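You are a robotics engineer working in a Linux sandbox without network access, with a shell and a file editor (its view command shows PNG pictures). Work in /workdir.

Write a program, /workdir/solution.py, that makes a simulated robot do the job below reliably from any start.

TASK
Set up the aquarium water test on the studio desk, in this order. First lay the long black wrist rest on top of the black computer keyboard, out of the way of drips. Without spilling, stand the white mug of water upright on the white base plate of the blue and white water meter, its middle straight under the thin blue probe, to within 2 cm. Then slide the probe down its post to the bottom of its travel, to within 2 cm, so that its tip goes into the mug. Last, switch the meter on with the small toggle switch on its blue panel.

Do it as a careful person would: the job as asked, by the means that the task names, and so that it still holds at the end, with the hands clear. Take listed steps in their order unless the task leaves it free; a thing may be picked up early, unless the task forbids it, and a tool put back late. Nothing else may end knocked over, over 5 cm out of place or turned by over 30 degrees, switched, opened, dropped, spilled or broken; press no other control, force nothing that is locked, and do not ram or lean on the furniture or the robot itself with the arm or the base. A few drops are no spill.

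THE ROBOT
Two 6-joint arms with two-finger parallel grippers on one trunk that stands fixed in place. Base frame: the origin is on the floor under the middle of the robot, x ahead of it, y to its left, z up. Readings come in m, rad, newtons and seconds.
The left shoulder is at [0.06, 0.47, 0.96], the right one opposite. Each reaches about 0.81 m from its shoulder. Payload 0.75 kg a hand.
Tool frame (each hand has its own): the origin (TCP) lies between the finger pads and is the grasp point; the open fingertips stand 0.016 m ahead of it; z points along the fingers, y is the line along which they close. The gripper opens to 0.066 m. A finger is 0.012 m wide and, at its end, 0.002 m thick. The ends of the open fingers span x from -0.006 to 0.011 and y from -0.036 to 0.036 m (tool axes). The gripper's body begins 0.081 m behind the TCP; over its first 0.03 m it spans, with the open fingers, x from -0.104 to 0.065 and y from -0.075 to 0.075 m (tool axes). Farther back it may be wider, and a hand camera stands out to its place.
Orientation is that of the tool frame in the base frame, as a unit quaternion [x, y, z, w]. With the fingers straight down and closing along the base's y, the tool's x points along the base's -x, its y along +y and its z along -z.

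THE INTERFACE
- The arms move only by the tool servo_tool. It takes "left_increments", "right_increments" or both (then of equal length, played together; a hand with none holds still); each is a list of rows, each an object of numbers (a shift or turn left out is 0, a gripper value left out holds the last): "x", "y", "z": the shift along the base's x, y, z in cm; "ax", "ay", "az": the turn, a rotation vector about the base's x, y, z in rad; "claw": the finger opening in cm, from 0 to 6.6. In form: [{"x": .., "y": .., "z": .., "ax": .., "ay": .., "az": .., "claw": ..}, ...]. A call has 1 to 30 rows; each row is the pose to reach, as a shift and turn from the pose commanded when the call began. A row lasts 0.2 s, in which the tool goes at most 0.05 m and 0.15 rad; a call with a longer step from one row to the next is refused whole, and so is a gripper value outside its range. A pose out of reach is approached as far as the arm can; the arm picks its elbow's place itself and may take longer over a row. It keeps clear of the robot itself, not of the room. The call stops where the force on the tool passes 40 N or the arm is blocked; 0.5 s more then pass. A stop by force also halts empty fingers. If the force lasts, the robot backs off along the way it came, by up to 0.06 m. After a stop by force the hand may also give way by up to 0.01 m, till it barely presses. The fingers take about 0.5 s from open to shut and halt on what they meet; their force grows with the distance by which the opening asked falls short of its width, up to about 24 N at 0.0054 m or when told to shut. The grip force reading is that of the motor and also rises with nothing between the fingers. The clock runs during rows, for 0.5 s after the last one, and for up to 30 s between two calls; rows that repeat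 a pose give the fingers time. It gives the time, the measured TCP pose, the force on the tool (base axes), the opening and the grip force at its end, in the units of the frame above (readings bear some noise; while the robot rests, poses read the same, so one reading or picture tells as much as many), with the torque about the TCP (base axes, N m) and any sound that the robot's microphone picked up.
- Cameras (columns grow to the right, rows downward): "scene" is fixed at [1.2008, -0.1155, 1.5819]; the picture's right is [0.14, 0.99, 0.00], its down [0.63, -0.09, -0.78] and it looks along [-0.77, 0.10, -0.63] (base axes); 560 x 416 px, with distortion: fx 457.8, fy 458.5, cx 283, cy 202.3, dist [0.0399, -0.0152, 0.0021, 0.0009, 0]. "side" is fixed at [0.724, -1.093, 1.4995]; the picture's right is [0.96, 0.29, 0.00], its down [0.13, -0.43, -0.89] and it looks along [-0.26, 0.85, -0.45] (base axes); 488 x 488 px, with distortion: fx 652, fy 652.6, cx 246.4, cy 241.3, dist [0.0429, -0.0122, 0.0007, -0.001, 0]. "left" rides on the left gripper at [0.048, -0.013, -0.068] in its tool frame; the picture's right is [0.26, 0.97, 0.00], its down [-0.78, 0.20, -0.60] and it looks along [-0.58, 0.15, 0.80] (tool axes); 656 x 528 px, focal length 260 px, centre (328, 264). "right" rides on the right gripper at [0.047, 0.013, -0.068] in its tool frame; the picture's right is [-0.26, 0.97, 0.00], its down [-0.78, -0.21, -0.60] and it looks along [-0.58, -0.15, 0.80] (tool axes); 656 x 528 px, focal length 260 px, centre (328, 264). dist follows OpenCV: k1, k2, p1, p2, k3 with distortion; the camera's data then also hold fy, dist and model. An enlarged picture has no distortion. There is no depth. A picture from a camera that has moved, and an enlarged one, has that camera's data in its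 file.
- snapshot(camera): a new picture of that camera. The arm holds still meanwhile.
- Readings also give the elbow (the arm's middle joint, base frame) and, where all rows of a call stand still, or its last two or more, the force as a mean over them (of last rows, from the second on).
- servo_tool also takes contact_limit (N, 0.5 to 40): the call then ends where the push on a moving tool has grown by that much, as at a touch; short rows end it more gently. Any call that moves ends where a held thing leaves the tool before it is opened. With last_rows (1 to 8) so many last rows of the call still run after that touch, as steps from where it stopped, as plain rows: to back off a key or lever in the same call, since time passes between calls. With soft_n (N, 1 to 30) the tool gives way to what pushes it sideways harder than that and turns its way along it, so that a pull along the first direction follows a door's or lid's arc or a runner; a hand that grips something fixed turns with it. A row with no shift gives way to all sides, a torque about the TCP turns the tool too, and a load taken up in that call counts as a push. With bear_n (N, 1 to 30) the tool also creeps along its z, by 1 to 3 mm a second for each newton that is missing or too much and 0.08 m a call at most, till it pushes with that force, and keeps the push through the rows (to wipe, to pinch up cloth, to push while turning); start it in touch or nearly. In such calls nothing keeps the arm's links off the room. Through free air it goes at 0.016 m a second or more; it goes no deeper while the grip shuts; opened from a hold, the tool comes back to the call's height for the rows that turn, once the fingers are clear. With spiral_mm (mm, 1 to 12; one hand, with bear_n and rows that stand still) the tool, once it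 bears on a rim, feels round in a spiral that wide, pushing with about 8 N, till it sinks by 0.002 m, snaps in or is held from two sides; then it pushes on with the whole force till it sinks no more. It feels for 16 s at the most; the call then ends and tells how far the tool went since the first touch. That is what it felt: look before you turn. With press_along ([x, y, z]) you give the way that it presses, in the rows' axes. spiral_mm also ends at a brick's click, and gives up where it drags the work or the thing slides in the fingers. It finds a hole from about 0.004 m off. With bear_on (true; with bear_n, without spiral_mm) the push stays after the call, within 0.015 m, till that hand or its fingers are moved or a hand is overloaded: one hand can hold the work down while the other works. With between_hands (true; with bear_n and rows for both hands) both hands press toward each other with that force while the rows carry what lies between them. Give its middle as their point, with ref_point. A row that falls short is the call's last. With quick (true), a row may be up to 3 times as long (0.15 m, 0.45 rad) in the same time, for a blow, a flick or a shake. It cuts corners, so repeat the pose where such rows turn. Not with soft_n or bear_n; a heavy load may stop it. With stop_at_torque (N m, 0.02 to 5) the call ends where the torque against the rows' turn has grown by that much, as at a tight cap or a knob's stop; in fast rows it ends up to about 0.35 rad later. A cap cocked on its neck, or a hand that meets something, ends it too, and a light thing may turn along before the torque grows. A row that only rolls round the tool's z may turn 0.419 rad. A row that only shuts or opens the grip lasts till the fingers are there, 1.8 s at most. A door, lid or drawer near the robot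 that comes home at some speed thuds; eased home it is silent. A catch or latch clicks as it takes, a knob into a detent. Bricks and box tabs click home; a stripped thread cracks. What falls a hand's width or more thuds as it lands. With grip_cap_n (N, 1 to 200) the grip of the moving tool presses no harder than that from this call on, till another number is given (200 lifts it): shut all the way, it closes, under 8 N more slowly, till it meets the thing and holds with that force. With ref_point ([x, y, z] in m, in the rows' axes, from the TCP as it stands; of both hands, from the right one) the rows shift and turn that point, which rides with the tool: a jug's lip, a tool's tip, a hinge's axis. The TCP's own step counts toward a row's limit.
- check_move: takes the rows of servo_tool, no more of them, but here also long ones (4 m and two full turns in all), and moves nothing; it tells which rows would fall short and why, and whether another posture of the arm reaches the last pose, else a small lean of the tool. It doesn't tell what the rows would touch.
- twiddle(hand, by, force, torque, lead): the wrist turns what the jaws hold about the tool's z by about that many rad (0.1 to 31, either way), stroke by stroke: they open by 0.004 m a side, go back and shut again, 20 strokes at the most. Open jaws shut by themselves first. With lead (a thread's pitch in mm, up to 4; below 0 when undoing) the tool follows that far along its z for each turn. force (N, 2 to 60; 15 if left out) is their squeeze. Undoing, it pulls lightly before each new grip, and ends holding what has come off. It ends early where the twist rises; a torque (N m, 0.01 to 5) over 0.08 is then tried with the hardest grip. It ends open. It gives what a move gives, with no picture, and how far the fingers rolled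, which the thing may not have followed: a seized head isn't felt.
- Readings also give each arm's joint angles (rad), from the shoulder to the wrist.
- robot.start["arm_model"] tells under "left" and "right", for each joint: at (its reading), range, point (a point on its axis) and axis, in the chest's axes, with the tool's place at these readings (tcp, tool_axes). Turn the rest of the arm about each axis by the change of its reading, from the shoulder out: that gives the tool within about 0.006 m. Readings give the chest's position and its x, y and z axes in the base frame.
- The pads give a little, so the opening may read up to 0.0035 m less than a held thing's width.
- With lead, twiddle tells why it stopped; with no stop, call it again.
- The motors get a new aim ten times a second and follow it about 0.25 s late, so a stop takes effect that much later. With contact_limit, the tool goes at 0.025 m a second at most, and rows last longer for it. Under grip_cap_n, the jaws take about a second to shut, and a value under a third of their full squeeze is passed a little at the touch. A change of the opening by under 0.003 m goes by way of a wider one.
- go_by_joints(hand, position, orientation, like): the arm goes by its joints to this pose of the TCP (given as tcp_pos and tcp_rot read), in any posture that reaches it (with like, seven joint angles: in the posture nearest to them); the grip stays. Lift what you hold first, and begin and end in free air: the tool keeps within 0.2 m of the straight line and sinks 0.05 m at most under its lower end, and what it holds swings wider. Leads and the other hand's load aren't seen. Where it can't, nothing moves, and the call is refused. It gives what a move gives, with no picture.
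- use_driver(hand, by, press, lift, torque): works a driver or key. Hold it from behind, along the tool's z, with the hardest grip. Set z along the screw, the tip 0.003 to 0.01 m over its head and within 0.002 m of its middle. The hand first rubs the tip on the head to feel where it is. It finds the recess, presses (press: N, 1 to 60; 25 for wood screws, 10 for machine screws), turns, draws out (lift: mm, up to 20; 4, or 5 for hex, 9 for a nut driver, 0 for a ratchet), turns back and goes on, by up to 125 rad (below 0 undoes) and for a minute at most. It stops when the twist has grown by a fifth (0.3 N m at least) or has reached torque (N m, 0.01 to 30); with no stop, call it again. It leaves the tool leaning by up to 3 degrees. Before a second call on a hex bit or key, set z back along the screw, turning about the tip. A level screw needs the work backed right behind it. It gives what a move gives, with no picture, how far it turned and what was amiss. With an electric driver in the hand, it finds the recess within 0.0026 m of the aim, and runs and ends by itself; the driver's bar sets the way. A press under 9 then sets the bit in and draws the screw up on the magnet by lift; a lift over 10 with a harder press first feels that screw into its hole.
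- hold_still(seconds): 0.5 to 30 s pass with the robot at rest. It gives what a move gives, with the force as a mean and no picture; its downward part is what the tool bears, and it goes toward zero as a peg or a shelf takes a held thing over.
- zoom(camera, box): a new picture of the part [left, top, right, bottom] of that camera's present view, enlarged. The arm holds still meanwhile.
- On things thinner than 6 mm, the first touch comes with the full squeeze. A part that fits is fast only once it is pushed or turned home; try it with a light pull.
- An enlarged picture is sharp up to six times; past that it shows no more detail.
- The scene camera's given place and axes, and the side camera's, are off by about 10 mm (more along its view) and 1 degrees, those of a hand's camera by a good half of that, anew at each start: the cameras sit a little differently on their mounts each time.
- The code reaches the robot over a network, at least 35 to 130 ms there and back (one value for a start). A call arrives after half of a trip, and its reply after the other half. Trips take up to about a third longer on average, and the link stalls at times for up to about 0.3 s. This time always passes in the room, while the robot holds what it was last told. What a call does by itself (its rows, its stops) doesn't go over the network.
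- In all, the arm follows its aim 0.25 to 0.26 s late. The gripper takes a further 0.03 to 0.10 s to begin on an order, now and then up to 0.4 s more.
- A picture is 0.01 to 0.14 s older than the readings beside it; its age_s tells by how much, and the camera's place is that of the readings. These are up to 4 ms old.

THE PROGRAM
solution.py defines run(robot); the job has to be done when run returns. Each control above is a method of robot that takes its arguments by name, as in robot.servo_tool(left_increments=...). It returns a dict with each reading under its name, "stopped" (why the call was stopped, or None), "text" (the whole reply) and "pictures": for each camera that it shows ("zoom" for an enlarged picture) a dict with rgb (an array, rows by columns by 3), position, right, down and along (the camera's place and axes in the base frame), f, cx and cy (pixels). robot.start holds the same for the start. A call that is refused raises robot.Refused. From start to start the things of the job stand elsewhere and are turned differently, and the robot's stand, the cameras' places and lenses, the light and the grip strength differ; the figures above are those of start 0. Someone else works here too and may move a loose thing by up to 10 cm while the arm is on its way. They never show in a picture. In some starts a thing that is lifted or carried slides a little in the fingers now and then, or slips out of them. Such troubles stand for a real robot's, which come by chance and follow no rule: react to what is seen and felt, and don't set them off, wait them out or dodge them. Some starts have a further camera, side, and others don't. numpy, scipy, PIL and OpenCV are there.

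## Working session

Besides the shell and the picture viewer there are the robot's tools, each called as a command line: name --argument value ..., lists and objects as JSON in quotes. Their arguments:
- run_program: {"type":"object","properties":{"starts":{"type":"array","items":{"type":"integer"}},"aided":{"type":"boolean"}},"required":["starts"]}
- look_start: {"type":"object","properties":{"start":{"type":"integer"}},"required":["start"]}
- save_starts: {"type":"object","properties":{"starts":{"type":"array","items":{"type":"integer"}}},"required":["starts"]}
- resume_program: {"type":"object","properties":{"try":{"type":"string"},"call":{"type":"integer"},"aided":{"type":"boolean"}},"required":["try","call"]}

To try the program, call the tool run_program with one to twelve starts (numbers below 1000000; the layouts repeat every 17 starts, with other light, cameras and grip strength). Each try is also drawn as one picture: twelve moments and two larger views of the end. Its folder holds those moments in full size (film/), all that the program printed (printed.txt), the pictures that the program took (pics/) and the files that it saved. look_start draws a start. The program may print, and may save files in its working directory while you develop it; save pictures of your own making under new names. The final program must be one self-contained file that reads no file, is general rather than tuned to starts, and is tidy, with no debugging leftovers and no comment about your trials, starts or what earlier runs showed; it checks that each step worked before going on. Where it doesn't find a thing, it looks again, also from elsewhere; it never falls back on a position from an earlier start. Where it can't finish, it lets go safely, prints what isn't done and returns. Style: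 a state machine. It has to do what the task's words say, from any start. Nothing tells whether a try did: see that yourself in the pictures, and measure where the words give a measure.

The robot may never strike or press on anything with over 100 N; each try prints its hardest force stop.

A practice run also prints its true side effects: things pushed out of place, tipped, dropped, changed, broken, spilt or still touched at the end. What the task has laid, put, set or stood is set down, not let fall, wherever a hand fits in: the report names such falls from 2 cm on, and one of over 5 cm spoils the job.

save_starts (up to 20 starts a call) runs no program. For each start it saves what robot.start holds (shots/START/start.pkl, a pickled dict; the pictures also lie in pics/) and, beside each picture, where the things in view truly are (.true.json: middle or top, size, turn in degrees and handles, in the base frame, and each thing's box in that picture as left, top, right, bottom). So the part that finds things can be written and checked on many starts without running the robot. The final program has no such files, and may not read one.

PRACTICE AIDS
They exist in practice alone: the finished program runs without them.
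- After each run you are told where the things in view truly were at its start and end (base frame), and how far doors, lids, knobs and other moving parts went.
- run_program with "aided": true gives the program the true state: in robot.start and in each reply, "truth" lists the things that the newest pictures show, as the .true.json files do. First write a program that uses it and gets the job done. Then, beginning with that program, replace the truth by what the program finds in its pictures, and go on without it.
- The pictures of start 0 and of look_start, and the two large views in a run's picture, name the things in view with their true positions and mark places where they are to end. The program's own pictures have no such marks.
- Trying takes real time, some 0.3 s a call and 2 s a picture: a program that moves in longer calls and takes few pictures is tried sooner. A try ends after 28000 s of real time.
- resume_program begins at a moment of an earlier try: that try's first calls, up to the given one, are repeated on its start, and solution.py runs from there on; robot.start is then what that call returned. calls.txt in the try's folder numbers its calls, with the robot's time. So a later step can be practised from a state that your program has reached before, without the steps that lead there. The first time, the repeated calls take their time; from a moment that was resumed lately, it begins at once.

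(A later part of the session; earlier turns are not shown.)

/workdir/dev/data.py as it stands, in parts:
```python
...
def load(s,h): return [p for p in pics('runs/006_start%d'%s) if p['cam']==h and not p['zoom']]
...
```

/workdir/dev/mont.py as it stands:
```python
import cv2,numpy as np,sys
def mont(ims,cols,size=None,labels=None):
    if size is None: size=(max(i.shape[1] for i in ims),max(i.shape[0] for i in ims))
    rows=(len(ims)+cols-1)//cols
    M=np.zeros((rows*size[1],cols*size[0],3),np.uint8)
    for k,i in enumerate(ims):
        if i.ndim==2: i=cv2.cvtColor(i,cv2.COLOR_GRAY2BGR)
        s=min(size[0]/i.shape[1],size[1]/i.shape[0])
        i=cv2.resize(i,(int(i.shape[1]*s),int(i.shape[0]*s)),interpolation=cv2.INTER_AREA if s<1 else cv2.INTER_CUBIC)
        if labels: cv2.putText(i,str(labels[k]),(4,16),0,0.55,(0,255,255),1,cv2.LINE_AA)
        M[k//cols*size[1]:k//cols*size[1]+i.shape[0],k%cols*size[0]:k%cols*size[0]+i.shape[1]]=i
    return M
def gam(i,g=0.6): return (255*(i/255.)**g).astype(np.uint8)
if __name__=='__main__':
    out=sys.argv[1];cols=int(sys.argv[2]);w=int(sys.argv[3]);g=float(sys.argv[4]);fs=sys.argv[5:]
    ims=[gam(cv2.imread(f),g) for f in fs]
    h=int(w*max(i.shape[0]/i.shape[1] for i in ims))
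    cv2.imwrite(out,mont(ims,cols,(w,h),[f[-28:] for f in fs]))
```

```bash
cd /workdir; cat src/c_view.py
```

```text
# ---------------------------------------------------------------- pictures

def sample(image, pixels):
    """The image's values at pixels of any shape; zero outside it."""
    grid = np.clip(pixels, -9, 9999).astype(np.float32).reshape(-1, pixels.shape[-2], 2)
    return cv2.remap(image, grid, None, cv2.INTER_LINEAR).reshape(pixels.shape[:-1] + image.shape[2:])


def blurred(image, sigma):
    return cv2.GaussianBlur(image, (0, 0), sigma)


def edge_field(grey, soft):
    """Edge strength below 1 in each pixel, as a vector at twice the gradient's angle."""
    down, right = np.gradient(grey)
    size = np.hypot(down, right) + 1e-6
    return np.dstack([right ** 2 - down ** 2, 2 * right * down]) / (size * (size + soft))[..., None]


def doubled(normals):
    return np.stack([normals[..., 0] ** 2 - normals[..., 1] ** 2, 2 * normals[..., 0] * normals[..., 1]], -1)


def peaks(profiles, offsets):
    """Where each row of profiles is highest, and how high; the height is zero at a row's end."""
    rows, best = np.arange(len(profiles)), profiles.argmax(1)
    inner = np.clip(best, 1, len(offsets) - 2)
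    before, top, after = (profiles[rows, inner + k] for k in (-1, 0, 1))
    between = np.clip((before - after) / np.minimum(2 * (before - 2 * top + after), -1e-9), -1, 1)
    return offsets[inner] + between * (offsets[1] - offsets[0]), top * (best == inner)


class Lens:
    """A pinhole camera at a place."""

    def __init__(self, place, axes, focal, centre):
        self.place, self.axes, self.focal, self.centre = place, axes, focal, centre

    def project(self, points):
        local = (points - self.place) @ self.axes
        return local[..., :2] / np.maximum(local[..., 2:], 1e-3) * self.focal + self.centre

    def normals(self, points, tangents):
        """In the picture, the directions to the left of lines through these points."""
        along = self.project(points + 1e-4 * tangents) - self.project(points)
        return along[..., ::-1] * [1, -1] / (np.linalg.norm(along, axis=-1, keepdims=True) + 1e-12)

    def moved(self, pivot, rot, shift=0.0):
        return Lens(pivot + rot @ (self.place - pivot) + shift, rot @ self.axes, self.focal, self.centre)


class View:
    """A hand camera's picture, with the hand's pose as it was read."""

    def __init__(self, rgb, lens, hand):
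        self.lens, self.hand = lens, hand
        colour = blurred(rgb.astype(np.float32), 0.7) + 10
        self.grey = np.log(colour.mean(2))
        self.soft = blurred(colour.mean(2), 2.4)
        self.blue = np.log(colour[..., 2] / colour[..., 0])
        self.clear = np.zeros(self.grey.shape, np.float32)
        self.clear[3:-3, 3:-3] = 1

    def tilted(self, tilt):
        return self.lens.moved(self.hand, turn(tilt))

    def hide(self, pixels):
        hull = cv2.convexHull(np.clip(pixels, -5000, 5000).astype(np.int32))
        cv2.fillConvexPoly(self.clear, hull, 0)
        cv2.polylines(self.clear, [hull], True, 0, 7)


class Eye:
    """A hand's camera; it learns how it sits on its mount from where it sees the open fingers."""

    CORNERS = 1e-3 * np.array([[7.9, -0.2, 18.3], [-2.1, -0.1, 16.1], [-24.1, 6.0, -45.0], [1.7, 1.7, -1.0],
                               [-16.9, 6.8, -52.0], [9.0, 6.0, -40.0], [17.3, 5.5, -34.0], [18.2, 24.8, -35.0]])
    EDGES = [(1, 2), (0, 6), (3, 4), (3, 5), (0, 7)]
    ROOT = 1e-3 * np.array([[x, y, z] for y in (6, 45) for x, z in ((20, -39), (27, -45), (20, -60), (-20, -85))])
    OPEN = 0.066

    def __init__(self, arm):
        self.arm = arm
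        picture = arm.robot.start["pictures"][arm.side]
        axes = turn(turn_vector(np.array([picture["right"], picture["down"], picture["along"]]).T))
        self.given = Lens((picture["position"] - arm.pos) @ arm.rot, arm.rot.T @ axes,
                          picture["f"], np.array([picture["cx"], picture["cy"]]))
        self.mount, self.fields = self.given, []
        self.view(picture)

    def look(self):
        return self.view(self.arm.robot.snapshot(camera=self.arm.side)["pictures"][self.arm.side])

    def view(self, picture):
        arm = self.arm
        view = View(picture["rgb"], None, arm.pos)
        if arm.width > self.OPEN - 0.001 and len(self.fields) < 5:
            self.fields.append(edge_field(view.grey, 0.1))
            self.calibrate(np.mean(self.fields, 0))
        view.lens = self.mount.moved(np.zeros(3), arm.rot, arm.pos)
        for part in self.fingers(self.CORNERS, arm.width) + self.fingers(self.ROOT, arm.width):
            view.hide(self.mount.project(part))
        return view

    @staticmethod
    def fingers(points, width):
        return [(points + Y * width / 2) * [1, side, 1] for side in (-1, 1)]

    def calibrate(self, field):
        ends = np.array([[finger[a], finger[b]] for finger in self.fingers(self.CORNERS, self.OPEN)
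                         for a, b in self.EDGES])
        points = np.concatenate([np.linspace(a, b, 14)[2:-2] for a, b in ends])
        tangents = np.repeat(ends[:, 1] - ends[:, 0], 10, 0)

        def lens(error):
            return self.given.moved(self.given.place, turn(error[3:]), error[:3])

        error = np.zeros(6)
        for step, count, blur in ((0.002, 12, 3.5), (0.0008, 4, 1.5)):
            shifts = error[:3] + step * (np.indices([2 * count + 1] * 3).reshape(3, -1, 1).T - count)[0][:, None]
            seen = sample(blurred(field, blur), self.given.project(points - shifts))
            match = (seen * doubled(lens(error).normals(points, tangents))).sum((1, 2))
            error[:3] = shifts[match.argmax(), 0]
        field = blurred(field, 0.7)
        for reach in (7, 4, 3):
            pixels, normals = lens(error).project(points), lens(error).normals(points, tangents)
            offsets = np.arange(-reach, reach + 0.1, 0.5)
            seen = sample(field, pixels[:, None] + normals[:, None] * offsets[:, None])
            found, strength = peaks((seen * doubled(normals)[:, None]).sum(2), offsets)

            def misses(error):
                off = ((lens(error).project(points) - pixels) * normals).sum(1) - found
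                return np.r_[off * (strength > 0.08), error[:3] / 0.02, error[3:] / 0.015]

            error = least_squares(misses, error, loss="cauchy", f_scale=reach / 4, x_scale=1e-3).x
        self.mount = lens(error)


class Plan:
    """A view laid flat on a level plane, in turned axes, to score every place of a thing at once."""

    def __init__(self, view, centre, yaw, half, step):
        self.step = step
        ticks = np.arange(-half, half + step / 2, step)
        self.points = centre + np.stack(np.meshgrid(ticks, ticks, [0.0], indexing="ij"), -1)[:, :, 0] @ yawed(yaw).T
        self.pixels = view.lens.project(self.points)
        self.clear = cv2.erode((sample(view.clear, self.pixels) > 0.99).astype(np.float32), np.ones((3, 3)))

    def edges(self, grey, soft):
        """How strongly edges run along x (above 0) or along y (below 0), and how strong any edge is."""
        field = edge_field(sample(grey, self.pixels), soft)
        return field[..., 0], np.hypot(field[..., 0], field[..., 1])

    def mean(self, image, xs, ys, unseen=0.0):
        """For every place, the image's mean over a box beside it; what is hidden leans to unseen."""
        size = [int(round((high - low) / self.step)) // 2 * 2 + 1 for low, high in (ys, xs)]
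        shift = np.float32([[1, 0, -np.mean(ys) / self.step], [0, 1, -np.mean(xs) / self.step]])
        both = np.dstack([image * self.clear, self.clear]).astype(np.float32)
        both = cv2.warpAffine(cv2.blur(both, size, borderType=cv2.BORDER_CONSTANT), shift, image.shape[::-1])
        return (both[..., 0] + 0.15 * unseen) / (both[..., 1] + 0.15)

    def spread(self, image, x, y):
        """The highest value within x and y of every place."""
        return cv2.dilate(image, np.ones([2 * int(round(reach / self.step)) + 1 for reach in (x, y)]))


class Sighting:
    """Where a thing stands by the hand's readings, and the tilt of the hand that the picture showed."""

    def __init__(self, origin, yaw, tilt=(0.0, 0.0, 0.0), score=0.0, count=0):
        self.origin, self.yaw, self.tilt = np.array(origin, float), yaw, np.array(tilt, float)
        self.score, self.count = score, count

    def at(self, local):
        return self.origin + np.asarray(local) @ yawed(self.yaw).T

    def local(self, points):
        return (points - self.origin) @ yawed(self.yaw)


def scan(view, thing, centre, radius, yaws):
    """The best place and yaw for a thing whose origin lies within a radius of the centre."""
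    above = centre + Z * thing.FACE
    blur = 0.4 * thing.STEP * view.lens.focal / np.linalg.norm(above - view.lens.place)
    grey, blue = blurred(view.grey, blur), blurred(view.blue, blur)
    best = Sighting(centre, yaws[0], score=-np.inf)
    for yaw in yaws:
        plan = Plan(view, above, yaw, radius + thing.EXTENT, thing.STEP)
        score = np.where(np.linalg.norm(plan.points - above, axis=2) < radius, thing.score(plan, grey, blue), -9)
        index = np.unravel_index(score.argmax(), score.shape)
        if score[index] > best.score:
            best = Sighting(plan.points[index] - Z * thing.FACE, yaw, score=score[index])
    return best


def stroke(start, end, count, kind):
    """Points of a straight edge; its kind says what there is more of on its left."""
    points = np.linspace(start, end, count + 2)[1:-1]
    return points, np.tile(np.subtract(end, start), (count, 1)), np.full(count, kind)


def frame(xs, ys, z, count, kind):
    corners = [(xs[0], ys[0], z), (xs[1], ys[0], z), (xs[1], ys[1], z), (xs[0], ys[1], z)]
    return [stroke(corners[k - 1], corners[k], count, kind) for k in range(4)]


def rod(eye, foot, radius, heights, count, kind):
    """The two sides of an upright rod."""
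    beside = np.cross(Z, eye - foot)
    beside *= radius / np.linalg.norm(beside)
    low, high = foot + Z * heights[0], foot + Z * heights[1]
    return [stroke(high - beside, low - beside, count, kind), stroke(low + beside, high + beside, count, kind)]


LIGHT, DARK, BLUE, SHADING, ANY = range(5)


def fit(view, thing, guess, reaches=(9, 6, 4, 3), tilt_spread=0.05, height_spread=0.01):
    """Refines a sighting on the thing's edges; its score is the share of them that were found."""
    start = np.r_[guess.origin, np.radians(guess.yaw), guess.tilt[:2]]
    spread = np.array([0.04, 0.04, height_spread, 0.2, tilt_spread, tilt_spread])

    def placed(state):
        return Sighting(state[:3], np.degrees(state[3]), np.r_[state[4:], 0.0])

    state = start
    for reach in reaches:
        seen = placed(state)
        lens = view.tilted(seen.tilt)
        points, tangents, kinds = map(np.concatenate, zip(*thing.outline(seen.local(lens.place))))
        pixels = lens.project(seen.at(points))
        normals = lens.normals(seen.at(points), tangents @ yawed(seen.yaw).T)
        offsets = np.arange(-reach - 1, reach + 1.1, 0.5)
        across = pixels[:, None] + normals[:, None] * offsets[:, None]
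        clear = sample(view.clear, across).min(1) > 0.99
        band = across + np.array([-1.5, 0, 1.5])[:, None, None, None] * (normals[:, None, ::-1] * [1, -1])
        grey, blue, soft = (sample(image, band).mean(0) for image in (view.grey, view.blue, view.soft))
        grey, blue, soft = np.gradient([grey, blue, 2 * soft / (soft[:, -1:] + 1)], 0.5, axis=2)
        found, strength = peaks(np.choose(kinds[:, None], [grey, -grey, blue, soft, np.abs(grey)]), offsets)
        weight = clear * np.clip(strength / 0.02 - 0.5, 0, 1)

        def gaps(state):
            seen = placed(state)
            return ((view.tilted(seen.tilt).project(seen.at(points)) - pixels) * normals).sum(1) - found

        def misses(state):
            scale = max(0.6, reach / 5)
            off = gaps(state) / scale
            return np.r_[weight * np.sign(off) * np.sqrt(np.log1p(off ** 2)), (state - start) / spread]

        state = least_squares(misses, state, x_scale=spread, max_nfev=20).x
    seen = placed(state)
    seen.count = int(np.sum((weight > 0.3) & (np.abs(gaps(state)) < 1.2)))
    seen.score = seen.count / max(1, clear.sum())
    return seen
```

```bash
cd /workdir; cat src/d_things.py; cat dev/t3.py dev/rec.py dev/sim.py dev/show.py
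```

```text
# ---------------------------------------------------------------- things

DESK = 0.79


class WristRest:
    """Its origin is the middle of its underside, with x along it."""

    HALF_LENGTH, HALF_WIDTH, HEIGHT = 0.21, 0.03, 0.016
    FACE, EXTENT, STEP = 0.013, 0.23, 0.003

    @staticmethod
    def score(plan, grey, blue):
        along, rough = plan.edges(grey, 0.04)
        long, short = plan.spread(along, 0, 0.003), plan.spread(-along, 0.003, 0)
        sides = [plan.mean(long, xs, (y, y), 0.2) for y in (-0.029, 0.029) for xs in ((-0.19, 0), (0, 0.19))]
        ends = [plan.spread(plan.mean(short, (x, x), (-0.021, 0.021), 0.2), 0.012, 0) for x in (-0.209, 0.209)]
        outline = np.prod(np.maximum(sides + ends, 0.02), 0) ** (1 / 6)
        return outline - plan.mean(rough, (-0.19, 0.19), (-0.018, 0.018), 0.3)

    @staticmethod
    def outline(eye):
        return [stroke((-0.2, -0.0298, 0.011), (0.2, -0.0298, 0.011), 50, LIGHT),
                stroke((0.2, 0.0248, 0.016), (-0.2, 0.0248, 0.016), 50, SHADING),
                stroke((0.206, -0.024, 0.015), (0.206, 0.024, 0.015), 10, ANY),
                stroke((-0.206, 0.024, 0.015), (-0.206, -0.024, 0.015), 10, ANY)]


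class Keyboard:
    """Its origin is the middle of its underside, with x along it."""

    FACE, EXTENT, STEP = 0.015, 0.25, 0.003

    @staticmethod
    def score(plan, grey, blue):
        along, rough = plan.edges(grey, 0.06)
        long, short = plan.spread(along, 0, 0.003), plan.spread(-along, 0.003, 0)
        keys = [plan.mean(image, xs, (-0.036, 0.036), 0.2) for image in (long, short) for xs in ((-0.2, 0), (0, 0.2))]
        sides = [plan.spread(plan.mean(long, (-0.2, 0.2), (y, y), 0.2), 0, 0.003) for y in (-0.073, 0.073)]
        ends = [plan.spread(plan.mean(short, (x, x), (-0.066, 0.066), 0.2), 0.006, 0) for x in (-0.216, 0.216)]
        beyond = sum(plan.mean(rough, xs, (-0.05, 0.05), 0.2) for xs in ((-0.25, -0.235), (0.235, 0.25)))
        return np.prod(np.maximum(keys + sides + ends, 0.02), 0) ** (1 / 8) - 0.3 * beyond


class Mug:
    """Its origin is the middle of its foot; its yaw is where the handle points."""

    RADIUS, WALL, HEIGHT, HANDLE = 0.039, 0.003, 0.095, 0.077
    FACE, EXTENT, STEP = HEIGHT, 0.05, 0.0015

    @classmethod
    def score(cls, plan, grey, blue):
        slope = np.gradient(sample(grey, plan.pixels))
        slope = slope * plan.clear / (np.hypot(*slope) + 0.06)
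        reach = int(cls.EXTENT / plan.step)
        outward = plan.step * (np.indices([2 * reach + 1] * 2) - reach)
        distance = np.hypot(*outward) + 1e-9

        def rise(radius):
            ring = np.exp(-((distance - radius) / 0.0012) ** 2)
            ring /= ring.sum()
            total = sum(cv2.filter2D(part, -1, ring * way / distance) for part, way in zip(slope, outward))
            return total / (cv2.filter2D(plan.clear, -1, ring) + 0.2)

        return np.sqrt(np.maximum(rise(cls.RADIUS - 0.0045), 0) * np.maximum(-rise(cls.RADIUS + 0.0005), 0))

    @classmethod
    def outline(cls, eye):
        angles = np.radians(np.arange(0, 360, 6))
        outward = np.c_[np.cos(angles), np.sin(angles), 0 * angles]
        return [(radius * outward + Z * (cls.HEIGHT - 0.0005), np.cross(Z, outward), np.full(len(angles), kind))
                for radius, kind in ((cls.RADIUS, LIGHT), (cls.RADIUS - cls.WALL, DARK))]

    @classmethod
    def handle(cls, view, mug):
        """Where the handle points, and how clearly it shows."""
        yaws = np.arange(-180.0, 180.0, 3.0)
        outward = np.array([toward(yaw) for yaw in yaws])[:, None]
        spine = mug.origin + outward * np.linspace(0.047, 0.066, 8)[:, None] + Z * 0.075
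        pixels = [view.tilted(mug.tilt).project(spine + side * np.cross(Z, outward))
                  for side in (-0.004, 0.004, -0.012, 0.012)]
        grey = np.array([sample(view.grey, part) for part in pixels])
        clear = np.min([sample(view.clear, part) for part in pixels], 0) > 0.99
        score = np.min(np.tanh((grey[:2] - grey[2:]) / 0.3) * clear, 0).mean(1)
        score = (score + np.roll(score, 1) + np.roll(score, -1)) / 3
        return yaws[score.argmax()], score.max()

    @classmethod
    def hull(cls, mug):
        ring = np.array([cls.RADIUS * toward(yaw) for yaw in range(0, 360, 30)] + [cls.HANDLE * X])
        return mug.at(np.r_[ring, ring + Z * cls.HEIGHT])


class Meter:
    """Its origin is on the base plate under the probe, with x toward the post."""

    PLATE = 0.012
    PANEL_X, PANEL_Y, PANEL_Z = (-0.055, 0.085), (-0.165, -0.065), 0.04
    FACE, EXTENT, STEP = PANEL_Z, 0.2, 0.003

    @classmethod
    def score(cls, plan, grey, blue):
        grey, blue = sample(grey, plan.pixels), sample(blue, plan.pixels)
        blue = np.clip(blue - np.median(blue[plan.clear > 0]), 0, 0.4) if plan.clear.any() else 0 * blue
        grey -= np.median(grey[plan.clear > 0]) if plan.clear.any() else 0
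        panel = np.minimum(*[plan.mean(blue, xs, (-0.162, -0.068)) for xs in ((-0.052, 0.024), (0.056, 0.082))])
        around = sum(plan.mean(blue, xs, ys) for xs, ys in (
            ((-0.07, -0.058), cls.PANEL_Y), ((0.088, 0.1), cls.PANEL_Y),
            (cls.PANEL_X, (-0.18, -0.168)), (cls.PANEL_X, (-0.062, -0.05))))
        plate = plan.mean(np.clip(grey, 0, 0.8), (-0.05, 0.06), (-0.04, 0.04))
        return panel - 0.4 * around + 0.1 * plate

    @classmethod
    def outline(cls, eye):
        front, left = (-0.012 if facing else -0.0025 for facing in (eye[0] < -0.065, eye[1] > 0.065))
        return [*frame((-0.0537, 0.0833), (-0.1641, -0.0665), 0.039, 16, BLUE),
                *frame((0.0305, 0.0494), (-0.1587, -0.0721), 0.039, 10, DARK),
                stroke((-0.0653, 0.06, front), (-0.0653, -0.06, front), 20, LIGHT),
                stroke((0.09, 0.0653, left), (-0.06, 0.0653, left), 20, LIGHT),
                stroke((0.0946, -0.04, -0.002), (0.0946, 0.06, -0.002), 12, LIGHT),
                *rod(eye, 0 * X, 0.0042, (0.12, 0.19), 10, BLUE),
                *rod(eye, 0.083 * X, 0.0068, (0.01, 0.12), 8, ANY)]


def note(*a): print(*[np.round(x,4) if isinstance(x,(float,np.ndarray)) else x for x in a])
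def tr(robot,name,key='centre'): return np.array(robot.truth[name][key])
def tt(robot,name): return [v for k,v in robot.truth[name].items() if k in('centre','yaw','tilt','foot_top_z')]
def run(robot):
    l=Arm(robot,'left');le=Eye(l);a=Arm(robot,'right');ae=Eye(a)
    # rest
    l.swing(np.array([.36,.34,1.13]),pointing(0));v=le.look()
    rest=scan(v,WristRest,np.array([.48,.33,DESK]),.28,np.arange(50,131,2.))
    l.swing(np.array([.47,.33,1.13]),pointing(0));v=le.look()
    kb=scan(v,Keyboard,np.array([.55,.33,DESK]),.22,np.arange(60,121,2.));note('survey',rest.score,kb.score)
    l.swing(kb.origin+[-.03,-.03,.19],pointing(kb.yaw,-10));v=le.look()
    kb=scan(v,Keyboard,kb.origin,.05,kb.yaw+np.arange(-8,8.1,1.));note('kb',kb.score,kb.origin-tr(robot,'computer keyboard'),kb.yaw)
    l.line(rest.origin+Z*.14,pointing(rest.yaw,-10));v=le.look()
    rest=scan(v,WristRest,rest.origin,.05,rest.yaw+np.arange(-10,11,2.));rest=fit(v,WristRest,rest)
    for h in (.075,.045):
        l.settle(rest.origin+Z*h,turn(-rest.tilt)@pointing(rest.yaw,-10));rest=fit(le.look(),WristRest,rest,(6,4,3),.03,.005);note('rest',rest.score,rest.local(l.pos),np.degrees(rest.tilt))
    l.line(rest.at([0,.0015,.029]),speed=.04);note('down',rest.local(l.pos),l.force)
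    l.line(rest.at([0,.008,.021]),speed=.03);note('down',rest.local(l.pos),l.force);le.look()
    l.grip(0);note('width',l.width);p0=l.pos;R0=l.rot
    l.line(p0+Z*.042,speed=.06);le.look();note('lifted',l.pos-p0,l.width,tt(robot,'wrist rest'))
    goal=kb.origin.copy();goal[2]=p0[2]+.042;R=yawed(kb.yaw-rest.yaw)@R0
    l.settle(goal,R,within=.003,speed=.08);le.look()
    l.line(goal-Z*.028,R,speed=.04);le.look();note('laid',l.pos-p0,l.force,tt(robot,'wrist rest'))
    l.grip(.066);l.line(l.pos+Z*.03,speed=.05);p=l.pos+Z*.08;l.line(p,l.comfortable(p,l.rot));le.look()
    p=l.pos+[-.02,-.05,.08];l.line(p,l.comfortable(p,l.rot));le.look()
    l.swing(np.array([.47,.33,1.13]),pointing(0));le.look()
    l.swing(np.array([.33,.47,1.13]),pointing(20))
    # mug
    a.swing(np.array([.31,-.15,1.12]),pointing(10,35,180));v=ae.look()
    mug=scan(v,Mug,np.array([.45,-.12,DESK]),.27,[0.]);sc=mug.score;mug=fit(v,Mug,mug,(4,3,2),.02,.005);mug.yaw,hs=Mug.handle(v,mug);note('mug',sc,mug.yaw,hs)
    a.line(np.array([.39,-.24,1.15]),pointing(0,35,180));v=ae.look()
    m=scan(v,Meter,np.array([.55,-.25,.802]),.2,np.arange(-30,31,3.));m=fit(v,Meter,m,(12,8,5,3,2));S=tr(robot,'water meter sample stand','top');note('meter',m.score,m.origin-S,np.degrees(m.tilt),m.yaw)
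    h1=15;R=turn(-m.tilt)@pointing(h1,25,180);G=lambda:mug.origin+.0375*toward(h1+90)+Z*Mug.HEIGHT
    a.line(G()+Z*.13-.03*toward(h1),R);v=ae.look();y=mug.yaw
    mug=scan(v,Mug,mug.origin,.06,[0.]);mug.tilt=m.tilt;mug=fit(v,Mug,mug,(4,3,2),.01,.005);note('mug',mug.score,mug.origin-tr(robot,'mug')-[0,.019,-.0475])
    a.line(G()+Z*.04,R);mug=fit(ae.look(),Mug,mug,(6,4,3),.01,.005);note('mug',mug.score,mug.origin-tr(robot,'mug')-[0,.019,-.0475])
    a.settle(G()-Z*.012,R,within=.002,speed=.05,claw=.04);ae.look()
    a.grip(0);ae.look();p0=a.pos;R0=a.rot;note('width',a.width,G()-p0,tt(robot,'mug'))
    a.settle(p0+Z*.02,R0,within=.003,speed=.04);ae.look();note('lifted',a.pos-p0,a.width,tt(robot,'mug'))
    d=-50;goal=m.at([-.04,.04,0]);T=goal+yawed(d)@(p0-mug.origin);R=yawed(d)@R0
    a.settle(T+Z*.01,R,within=.003,speed=.06);ae.look();note('over',a.pos-T,a.width,tt(robot,'mug'))
    a.line(T-Z*.002,R,speed=.03);note(a.pos-T,a.force);a.line(T-Z*.003,R,speed=.03);ae.look();note('down',a.pos-T,a.force,tt(robot,'mug'))
    a.grip(.03);ae.look();note('open',a.pos-T,tt(robot,'mug'));a.line(a.pos+Z*.05-.01*toward(-35),speed=.05)
    LOOK=lambda:a.line(m.at([-.10,.07,.22]),pointing(-35,35,180),claw=.066)
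    LOOK();v=ae.look();m=fit(v,Meter,m,(12,8,5,3,2),.03,.005);note('meter',m.score,m.origin-S,np.degrees(m.tilt),m.yaw)
    mug=scan(v,Mug,goal,.06,[0.]);mug.tilt=m.tilt;mug.origin[2]=m.origin[2];mug=fit(v,Mug,mug,(8,5,3,2),.003,.002);mug.yaw,hs=Mug.handle(v,mug);note('mug',mug.score,m.local(mug.origin),mug.yaw,hs,tr(robot,'mug')-S)
    aim=m.origin-.0095*toward(mug.yaw);h=bearing(aim-mug.origin);R=pointing(h,35,180);tip=R@[.008,0,.018];R=turn(-m.tilt)@R
    P=lambda c,back:c-(.0335+back)*toward(h)+Z*.02-tip
    a.line(P(mug.origin,.02)+Z*.1,R,claw=.04);a.settle(P(mug.origin,.015),R,within=.002,speed=.08);ae.look()
    a.settle(P(aim,0),R,within=.0015,speed=.03);ae.look();note('pushed',a.pos-P(aim,0),a.force,tt(robot,'mug'))
    a.line(P(aim,.03)+Z*.01,speed=.05);a.line(P(aim,.05)+Z*.1);LOOK();v=ae.look()
    m=fit(v,Meter,m,(12,8,5,3,2),.03,.005);note('meter',m.score,m.origin-S,np.degrees(m.tilt),m.yaw)
    mug=scan(v,Mug,aim,.06,[0.]);mug.tilt=m.tilt;mug.origin[2]=m.origin[2];mug=fit(v,Mug,mug,(8,5,3,2),.003,.002);mug.yaw,hs=Mug.handle(v,mug);note('mug',mug.score,m.local(mug.origin),mug.yaw,hs,tr(robot,'mug')-S)
    # probe
    R=turn(-m.tilt)@pointing(-10,35,180)
    a.line(m.at([-.10,.02,.30]),R);ae.look();a.line(m.at([-.05,.009,.30]),R);ae.look()
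    a.settle(m.at([-.008,0,.263]),R,within=.0015,speed=.05,claw=.04);ae.look();a.grip(0);note('knob',a.width,m.local(a.pos));ae.look();p0=a.pos
    for k in range(1,6):
        a.line(p0-Z*min(.105,.035*k),R,speed=.04);note(a.pos-p0,a.force,a.width);ae.look();note(robot.truth['water meter probe']['now'])
    a.grip(.04);a.line(a.pos+[-.04,0,.04],speed=.05);a.line(m.at([-.10,0,.24]));ae.look();LOOK();ae.look()
    # toggle
    R=pointing(0,27,180);tip=R@[.008,0,.018];R=turn(-m.tilt)@R
    a.line(m.at([-.12,0,.22]),R);a.line(m.at([-.07,-.10,.17]),R);ae.look()
    a.line(m.at([-.05,-.09,.10])-tip,R,claw=.003);v=ae.look();m=fit(v,Meter,m,(12,8,5,3,2),.03,.005);note('meter',m.score,m.origin-S,np.degrees(m.tilt),m.yaw)
    a.settle(m.at([-.04,-.09,.056])-tip,R,speed=.05);ae.look()
    for x in(-.018,-.012,-.007):
        a.line(m.at([x,-.09,.056])-tip,R,speed=.03);ae.look();note(m.local(a.pos+tip),a.force,robot.truth['water meter power switch']['now'])
    a.line(m.at([-.04,-.09,.07])-tip,R,speed=.05);a.line(m.at([-.07,-.10,.17]),R);a.grip(.066);ae.look()
    a.line(m.at([-.15,-.10,.3]),R)


_run = run
class _Rec:
    def __init__(s, robot):
        s._r = robot; s.start = robot.start; s.Refused = robot.Refused; s.log = [('start', {}, robot.start)]; s.truth = {}; s._note(robot.start)
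    def _note(s, rep):
        for t in rep.get('truth', []): s.truth[t['name']] = t
    def __getattr__(s, name):
        def call(**k):
            rep = getattr(s._r, name)(**k); s.log.append((name, k, rep)); s._note(rep)
            extra = [l for l in rep['text'].split('\n') if not l.startswith(('left_', 'right_', 'chest', 't:', 'left joints', 'right joints', 'taken', 'zoom', 'truth')) and 'times; it has' not in l]
            if extra or rep.get('stopped'): print('   [%d %s] %s %s' % (len(s.log) - 1, name, rep.get('stopped'), ' | '.join(extra)[:300]))
            return rep
        return call
def run(robot):
    import pickle
    np.set_printoptions(precision=4, suppress=True, linewidth=200)
    r = _Rec(robot)
    try: _run(r)
    finally: pickle.dump(r.log, open('log.pkl', 'wb'))
import sys; sys.path.insert(0,'dev')
import glob,pickle,time
from mont import *
exec(''.join(open(f).read() for f in sorted(glob.glob('src/*.py'))))
np.set_printoptions(precision=4,suppress=True,linewidth=200)
STARTS=[0,2,3,5,6,7,8,9,12,13,14,16]
class FakeRobot: pass
def views(run,h):
    """all views of a hand in a logged run: (view, truth, rgb, arm pose)"""
    L=pickle.load(open(run+'/log.pkl','rb'));r=FakeRobot();r.start=L[0][2];arm=Arm(r,h);eye=Eye(arm);out=[];T={}
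    for i,(n,k,rep) in enumerate(L):
        if h+'_tcp_pos' in rep: arm.read(rep)
        for t in rep.get('truth',[]): T[t['name']]=t
        if h in rep.get('pictures',{}):
            if i==0: eye.fields=[]
            v=eye.view(rep['pictures'][h]);v.rgb=rep['pictures'][h]['rgb'];v.truth=dict(T);v.rot=arm.rot;v.width=arm.width;v.mount=eye.mount;v.given=eye.given;v.call=i;out.append(v)
    return out
def cached(s,h,run='006'):
    return views('runs/%s_start%d'%(run,s),h)
def shown(v,g=.6):
    im=gam(v.rgb[...,::-1],g).copy();im[v.clear<.5]=im[v.clear<.5]*.6+np.array([60,0,0]);return im
def draw(im,v,seen,thing,col=(0,255,0),k=1):
    lens=v.tilted(seen.tilt);P=np.concatenate([e[0] for e in thing.outline(seen.local(lens.place))])
    for u in lens.project(seen.at(P)):
        if np.abs(u).max()<2000: cv2.circle(im,tuple(((u+.5)*k-.5).round().astype(int)),1,col,-1)
import sys; sys.path.insert(0,'dev')
from vis import *; from mont import *
run,h=sys.argv[1],sys.argv[2]
P=[p for p in pics(run) if p['cam']==h and not p['zoom']]
cols=int(sys.argv[3]) if len(sys.argv)>3 else 4
idx=[int(i) for i in sys.argv[5].split(',')] if len(sys.argv)>5 else range(len(P))
w=int(sys.argv[4]) if len(sys.argv)>4 else 440
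cv2.imwrite('dev/m1.png',mont([gam(P[i]['p']['rgb'][...,::-1],.7) for i in idx],cols,(w,int(w*.805)),list(idx)))
```

```bash
cd /workdir; cat runs/008_start8/printed.txt | cut -c1-260; python3 - <<'E'
import pickle,numpy as np
L=pickle.load(open('runs/008_start8/log.pkl','rb'))
T={}
np.set_printoptions(precision=4,suppress=True,linewidth=200)
for i,(n,k,rep) in enumerate(L):
    for t in rep.get('truth',[]): T[t['name']]=t
    if i>55 and n=='snapshot':
        print(i,n,np.array(rep.get('right_tcp_pos',[0])),[ (nm[12:], T[nm].get('top',T[nm].get('centre')),T[nm].get('now')) for nm in T if nm in('water meter sample stand','water meter power switch','water meter probe')],T['mug']['centre'])
print(T['water meter power switch'],T['water meter probe'])
print([k for k in T])
print(T.get('water meter'))
E
```

```text
survey 0.36051008 0.26759946
kb 0.2426261 [-0.0095  0.0015 -0.011 ] 93.0
rest 1.0 [-0.0027 -0.0033  0.0763] [ 0.5182 -2.6281  0.    ]
rest 1.0 [-0.0029 -0.0002  0.0462] [ 0.7571 -3.0992  0.    ]
down [0.0003 0.0029 0.0288] [ 3.3 -1.7  6. ]
down [0.0006 0.0051 0.0223] [ 6.3 -0.1  5.7]
width 0.0597
lifted [-0.0022 -0.0006  0.0367] 0.0597 [[0.508, 0.329, 0.835], -90.0, 1, [0.825, 0.845]]
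   [24 servo_tool] None heard: click, click
laid [ 0.1042 -0.0081  0.0159] [-13.3   1.    5.7] [[0.614, 0.322, 0.814], -89.0, 1, [0.804, 0.824]]
   [26 servo_tool] None heard: click
mug 0.45448685 -78.0 0.36686444
meter 0.901 [0.0071 0.007  0.0057] [4.7998 0.7021 0.    ] 3.7995
mug 0.2054 [ 0.0092 -0.0031  0.0048]
mug 0.6875 [0.0076 0.0013 0.004 ]
width 0.0069 [0.0005 0.0019 0.012 ] [[0.43, -0.125, 0.838], -88.0, 0, [0.79, 0.886]]
lifted [0.0007 0.0009 0.0199] 0.0069 [[0.431, -0.123, 0.856], -87.0, 2, [0.806, 0.906]]
over [ 0.0003 -0.0003  0.0097] 0.007 [[0.518, -0.214, 0.859], -136.0, 1, [0.81, 0.907]]
[ 0.0007 -0.0002  0.0001] [6.8 7.  3.7]
down [ 0.0008  0.0003 -0.0001] [-2.3 -1.9  2.9] [[0.518, -0.213, 0.85], -136.0, 0, [0.802, 0.897]]
open [ 0.0008 -0.0001 -0.0003] [[0.518, -0.213, 0.849], -136.0, 0, [0.802, 0.897]]
meter 0.7014 [0.0086 0.0057 0.0077] [ 4.4121 -0.5193  0.    ] 3.9639
mug 0.9167 [-0.0387  0.046  -0.0005] 135.0 0.19451696 [-0.052  0.033  0.047]
pushed [ 0.001   0.0002 -0.0009] [12.8 14.7 -6.5] [[0.564, -0.261, 0.849], -145.0, 0, [0.802, 0.897]]
meter 0.7676 [0.0088 0.0061 0.0073] [ 4.4577 -0.4801  0.    ] 4.2263
mug 0.7583 [ 0.0088 -0.0036 -0.0001] 12.0 0.6729689 [-0.006 -0.015  0.047]
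knob 0.0165 [-0.0078 -0.0022  0.2628]
[ 0.      0.0003 -0.0354] [23.  14.9  6.1] 0.0165
0.0368
[-0.0014  0.     -0.0686] [8.2 4.8 8.3] 0.0165
0.0702
[-0.0008  0.0007 -0.1018] [ 5.5  5.  12. ] 0.0165
0.103
[-0.0002  0.0008 -0.102 ] [ 6.7  9.6 16.4] 0.0165
0.103
[-0.0002  0.0007 -0.1023] [ 9.4 10.2 16.1] 0.0165
0.103
meter 0.328 [0.0124 0.011  0.0006] [4.9679 0.7187 0.    ] 5.7269
[-0.0176 -0.087   0.0597] [-24.2  -6.8  15.8] -0.0
[-0.0119 -0.0873  0.0594] [-25.   -5.4  18.3] -0.0
[-0.0057 -0.0883  0.0595] [-25.8  -4.9  20.1] -0.0
56 snapshot [0] [('sample stand', [0.57, -0.246, 0.802], None), ('probe', [0.598, -0.246, 1.03], 0.0011), ('power switch', [0.55, -0.336, 0.854], -0.0)] [0.518, -0.213, 0.85]
58 snapshot [0] [('sample stand', [0.57, -0.246, 0.802], None), ('probe', [0.598, -0.246, 1.03], 0.0011), ('power switch', [0.55, -0.336, 0.854], -0.0)] [0.518, -0.213, 0.849]
61 snapshot [0] [('sample stand', [0.57, -0.246, 0.802], None), ('probe', [0.598, -0.246, 1.03], 0.0011), ('power switch', [0.55, -0.336, 0.854], -0.0)] [0.518, -0.213, 0.849]
65 snapshot [0] [('sample stand', [0.57, -0.246, 0.802], None), ('probe', [0.598, -0.246, 1.03], 0.0011), ('power switch', [0.55, -0.336, 0.854], -0.0)] [0.518, -0.213, 0.849]
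68 snapshot [0] [('sample stand', [0.57, -0.246, 0.802], None), ('probe', [0.598, -0.246, 1.03], 0.0012), ('power switch', [0.55, -0.336, 0.854], -0.0)] [0.564, -0.261, 0.849]
72 snapshot [0] [('sample stand', [0.57, -0.246, 0.802], None), ('probe', [0.598, -0.246, 1.03], 0.0012), ('power switch', [0.55, -0.336, 0.854], -0.0)] [0.564, -0.261, 0.849]
74 snapshot [0] [('sample stand', [0.57, -0.246, 0.802], None), ('probe', [0.598, -0.246, 1.03], 0.0012), ('power switch', [0.55, -0.336, 0.854], -0.0)] [0.564, -0.261, 0.849]
76 snapshot [0] [('sample stand', [0.57, -0.246, 0.802], None), ('probe', [0.598, -0.246, 1.03], 0.0012), ('power switch', [0.55, -0.336, 0.854], -0.0)] [0.564, -0.261, 0.849]
78 snapshot [0] [('sample stand', [0.57, -0.246, 0.802], None), ('probe', [0.598, -0.246, 1.03], 0.0012), ('power switch', [0.55, -0.336, 0.854], -0.0)] [0.564, -0.261, 0.849]
80 snapshot [0] [('sample stand', [0.571, -0.243, 0.802], None), ('probe', [0.599, -0.244, 1.03], 0.0015), ('power switch', [0.55, -0.333, 0.854], -0.0)] [0.566, -0.258, 0.849]
82 snapshot [0] [('sample stand', [0.571, -0.243, 0.802], None), ('probe', [0.599, -0.244, 0.994], 0.0368), ('power switch', [0.55, -0.333, 0.854], -0.0)] [0.566, -0.258, 0.849]
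84 snapshot [0] [('sample stand', [0.57, -0.244, 0.802], None), ('probe', [0.598, -0.244, 0.961], 0.0702), ('power switch', [0.549, -0.334, 0.854], -0.0)] [0.564, -0.259, 0.849]
86 snapshot [0] [('sample stand', [0.57, -0.244, 0.802], None), ('probe', [0.598, -0.244, 0.928], 0.103), ('power switch', [0.549, -0.334, 0.854], -0.0)] [0.564, -0.259, 0.849]
88 snapshot [0] [('sample stand', [0.57, -0.244, 0.802], None), ('probe', [0.598, -0.244, 0.928], 0.103), ('power switch', [0.549, -0.334, 0.854], -0.0)] [0.565, -0.258, 0.849]
90 snapshot [0] [('sample stand', [0.57, -0.244, 0.802], None), ('probe', [0.598, -0.244, 0.928], 0.103), ('power switch', [0.549, -0.333, 0.854], -0.0)] [0.565, -0.258, 0.849]
94 snapshot [0] [('sample stand', [0.57, -0.244, 0.802], None), ('probe', [0.598, -0.244, 0.928], 0.103), ('power switch', [0.549, -0.333, 0.854], -0.0)] [0.565, -0.258, 0.849]
96 snapshot [0] [('sample stand', [0.57, -0.244, 0.802], None), ('probe', [0.598, -0.244, 0.928], 0.103), ('power switch', [0.549, -0.333, 0.854], -0.0)] [0.565, -0.258, 0.849]
99 snapshot [0] [('sample stand', [0.57, -0.244, 0.802], None), ('probe', [0.598, -0.244, 0.928], 0.103), ('power switch', [0.549, -0.333, 0.854], -0.0)] [0.565, -0.258, 0.849]
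101 snapshot [0] [('sample stand', [0.57, -0.244, 0.802], None), ('probe', [0.598, -0.244, 0.928], 0.103), ('power switch', [0.549, -0.333, 0.854], -0.0)] [0.565, -0.258, 0.849]
105 snapshot [0] [('sample stand', [0.572, -0.243, 0.802], None), ('probe', [0.6, -0.243, 0.928], 0.103), ('power switch', [0.551, -0.333, 0.854], -0.0)] [0.566, -0.258, 0.849]
107 snapshot [0] [('sample stand', [0.594, -0.238, 0.802], None), ('probe', [0.622, -0.238, 0.928], 0.103), ('power switch', [0.574, -0.328, 0.854], -0.0)] [0.588, -0.253, 0.849]
109 snapshot [0] [('sample stand', [0.599, -0.238, 0.802], None), ('probe', [0.627, -0.238, 0.928], 0.103), ('power switch', [0.579, -0.328, 0.854], -0.0)] [0.594, -0.253, 0.849]
111 snapshot [0] [('sample stand', [0.605, -0.238, 0.802], None), ('probe', [0.633, -0.238, 0.928], 0.103), ('power switch', [0.586, -0.328, 0.854], -0.0)] [0.6, -0.253, 0.849]
115 snapshot [0] [('sample stand', [0.605, -0.238, 0.802], None), ('probe', [0.633, -0.238, 0.928], 0.103), ('power switch', [0.585, -0.328, 0.854], -0.0)] [0.599, -0.253, 0.849]
{'name': 'water meter power switch', 'centre': [0.585, -0.328, 0.854], 'handles': [[0.583, -0.328, 0.859]], 'moves': 'turns', 'axis': [-0.01, 1.0, 0.0], 'pivot': [0.591, -0.328, 0.842], 'now': -0.0, 'shut_open': [0.0, 50.0]} {'name': 'water meter probe', 'centre': [0.633, -0.238, 0.928], 'handles': [[0.605, -0.238, 0.958]], 'moves': 'slides', 'axis': [0.0, 0.0, -1.0], 'now': 0.103, 'shut_open': [0.0, 0.103]}
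['wrist rest', 'computer keyboard', 'mug', 'water meter sample stand', 'water meter probe', 'water meter power switch', 'stage piano a sharp one key', 'stage piano g sharp one key', 'stage piano a one key', 'stage piano f sharp one key', 'stage piano b one key', 'stage piano c sharp two key', 'stage piano g one key', 'stage piano c two key', 'stage piano f one key', 'stage piano d sharp two key', 'computer keyboard space bar key', 'stage piano f sharp two key', 'stage piano g sharp two key', 'stage piano a sharp two key', 'stage piano g two key', 'stage piano f two key', 'stage piano a two key', 'stage piano c sharp three key', 'computer keyboard r key', 'computer keyboard s key', 'computer keyboard z key', 'computer keyboard e key', 'workstation c three key', 'workstation b two key', 'workstation d three key', 'workstation a two key', 'workstation e three key', 'workstation f three key', 'workstation g two key', 'stage piano d sharp three key', 'workstation f two key', 'workstation g three key', 'workstation a three key', 'stage piano g sharp five key', 'stage piano f sharp five key', 'stage piano a sharp five key', 'stage piano g five key', 'stage piano a five key', 'stage piano f five key', 'stage piano b five key', 'stage piano e five key', 'stage piano d sharp five key', 'stage piano c six key', 'stage piano d five key', 'stage piano c sharp five key', 'water meter read button', 'water meter', 'stage piano a sharp four key', 'stage piano g sharp four key', 'stage piano c five key', 'stage piano b four key', 'computer mouse', 'stage piano f sharp four key', 'workstation b five key', 'workstation a five key', 'workstation c six key', 'workstation g five key', 'workstation d six key', 'workstation e six key', 'workstation f five key', 'stage piano c sharp six key', 'stage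 piano d sharp six key', 'stage piano f sharp six key', 'workstation f six key', 'workstation g six key', 'workstation a six key', 'workstation b six key', 'stage piano g sharp six key', 'stage piano d six key', 'stage piano a sharp six key', 'stage piano c sharp seven key', 'stage piano d sharp seven key', 'stage piano g six key', 'workstation c seven key', 'stage piano a six key']
{'name': 'water meter', 'centre': [0.621, -0.293, 0.931], 'size': [0.24, 0.16, 0.282], 'yaw': -89.0, 'tilt': 0, 'foot_top_z': [0.79, 1.072]}
```

```bash
cd /workdir; cat dev/mont.py; cat > dev/sh2.py <<'E'
import sys; sys.path.insert(0,'dev')
import pickle
from mont import *
run,h=sys.argv[1],sys.argv[2]
L=pickle.load(open(run+'/log.pkl','rb'))
cols=int(sys.argv[3]);w=int(sys.argv[4]);idx=[int(i) for i in sys.argv[5].split(',')]
crop=[int(i) for i in sys.argv[6].split(',')] if len(sys.argv)>6 else [0,0,656,528]
ims=[gam(L[i][2]['pictures'][h]['rgb'][crop[1]:crop[3],crop[0]:crop[2],::-1],.7) for i in idx]
cv2.imwrite('dev/m1.png',mont(ims,cols,(w,int(w*(crop[3]-crop[1])/(crop[2]-crop[0]))),idx))
E
python3 dev/sh2.py runs/008_start8 right 3 600 99,101,105,107,111,115
```

```text
import cv2,numpy as np,sys
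def mont(ims,cols,size=None,labels=None):
    if size is None: size=(max(i.shape[1] for i in ims),max(i.shape[0] for i in ims))
    rows=(len(ims)+cols-1)//cols
    M=np.zeros((rows*size[1],cols*size[0],3),np.uint8)
    for k,i in enumerate(ims):
        if i.ndim==2: i=cv2.cvtColor(i,cv2.COLOR_GRAY2BGR)
        s=min(size[0]/i.shape[1],size[1]/i.shape[0])
        i=cv2.resize(i,(int(i.shape[1]*s),int(i.shape[0]*s)),interpolation=cv2.INTER_AREA if s<1 else cv2.INTER_CUBIC)
        if labels: cv2.putText(i,str(labels[k]),(4,16),0,0.55,(0,255,255),1,cv2.LINE_AA)
        M[k//cols*size[1]:k//cols*size[1]+i.shape[0],k%cols*size[0]:k%cols*size[0]+i.shape[1]]=i
    return M
def gam(i,g=0.6): return (255*(i/255.)**g).astype(np.uint8)
if __name__=='__main__':
    out=sys.argv[1];cols=int(sys.argv[2]);w=int(sys.argv[3]);g=float(sys.argv[4]);fs=sys.argv[5:]
    ims=[gam(cv2.imread(f),g) for f in fs]
    h=int(w*max(i.shape[0]/i.shape[1] for i in ims))
    cv2.imwrite(out,mont(ims,cols,(w,h),[f[-28:] for f in fs]))
```

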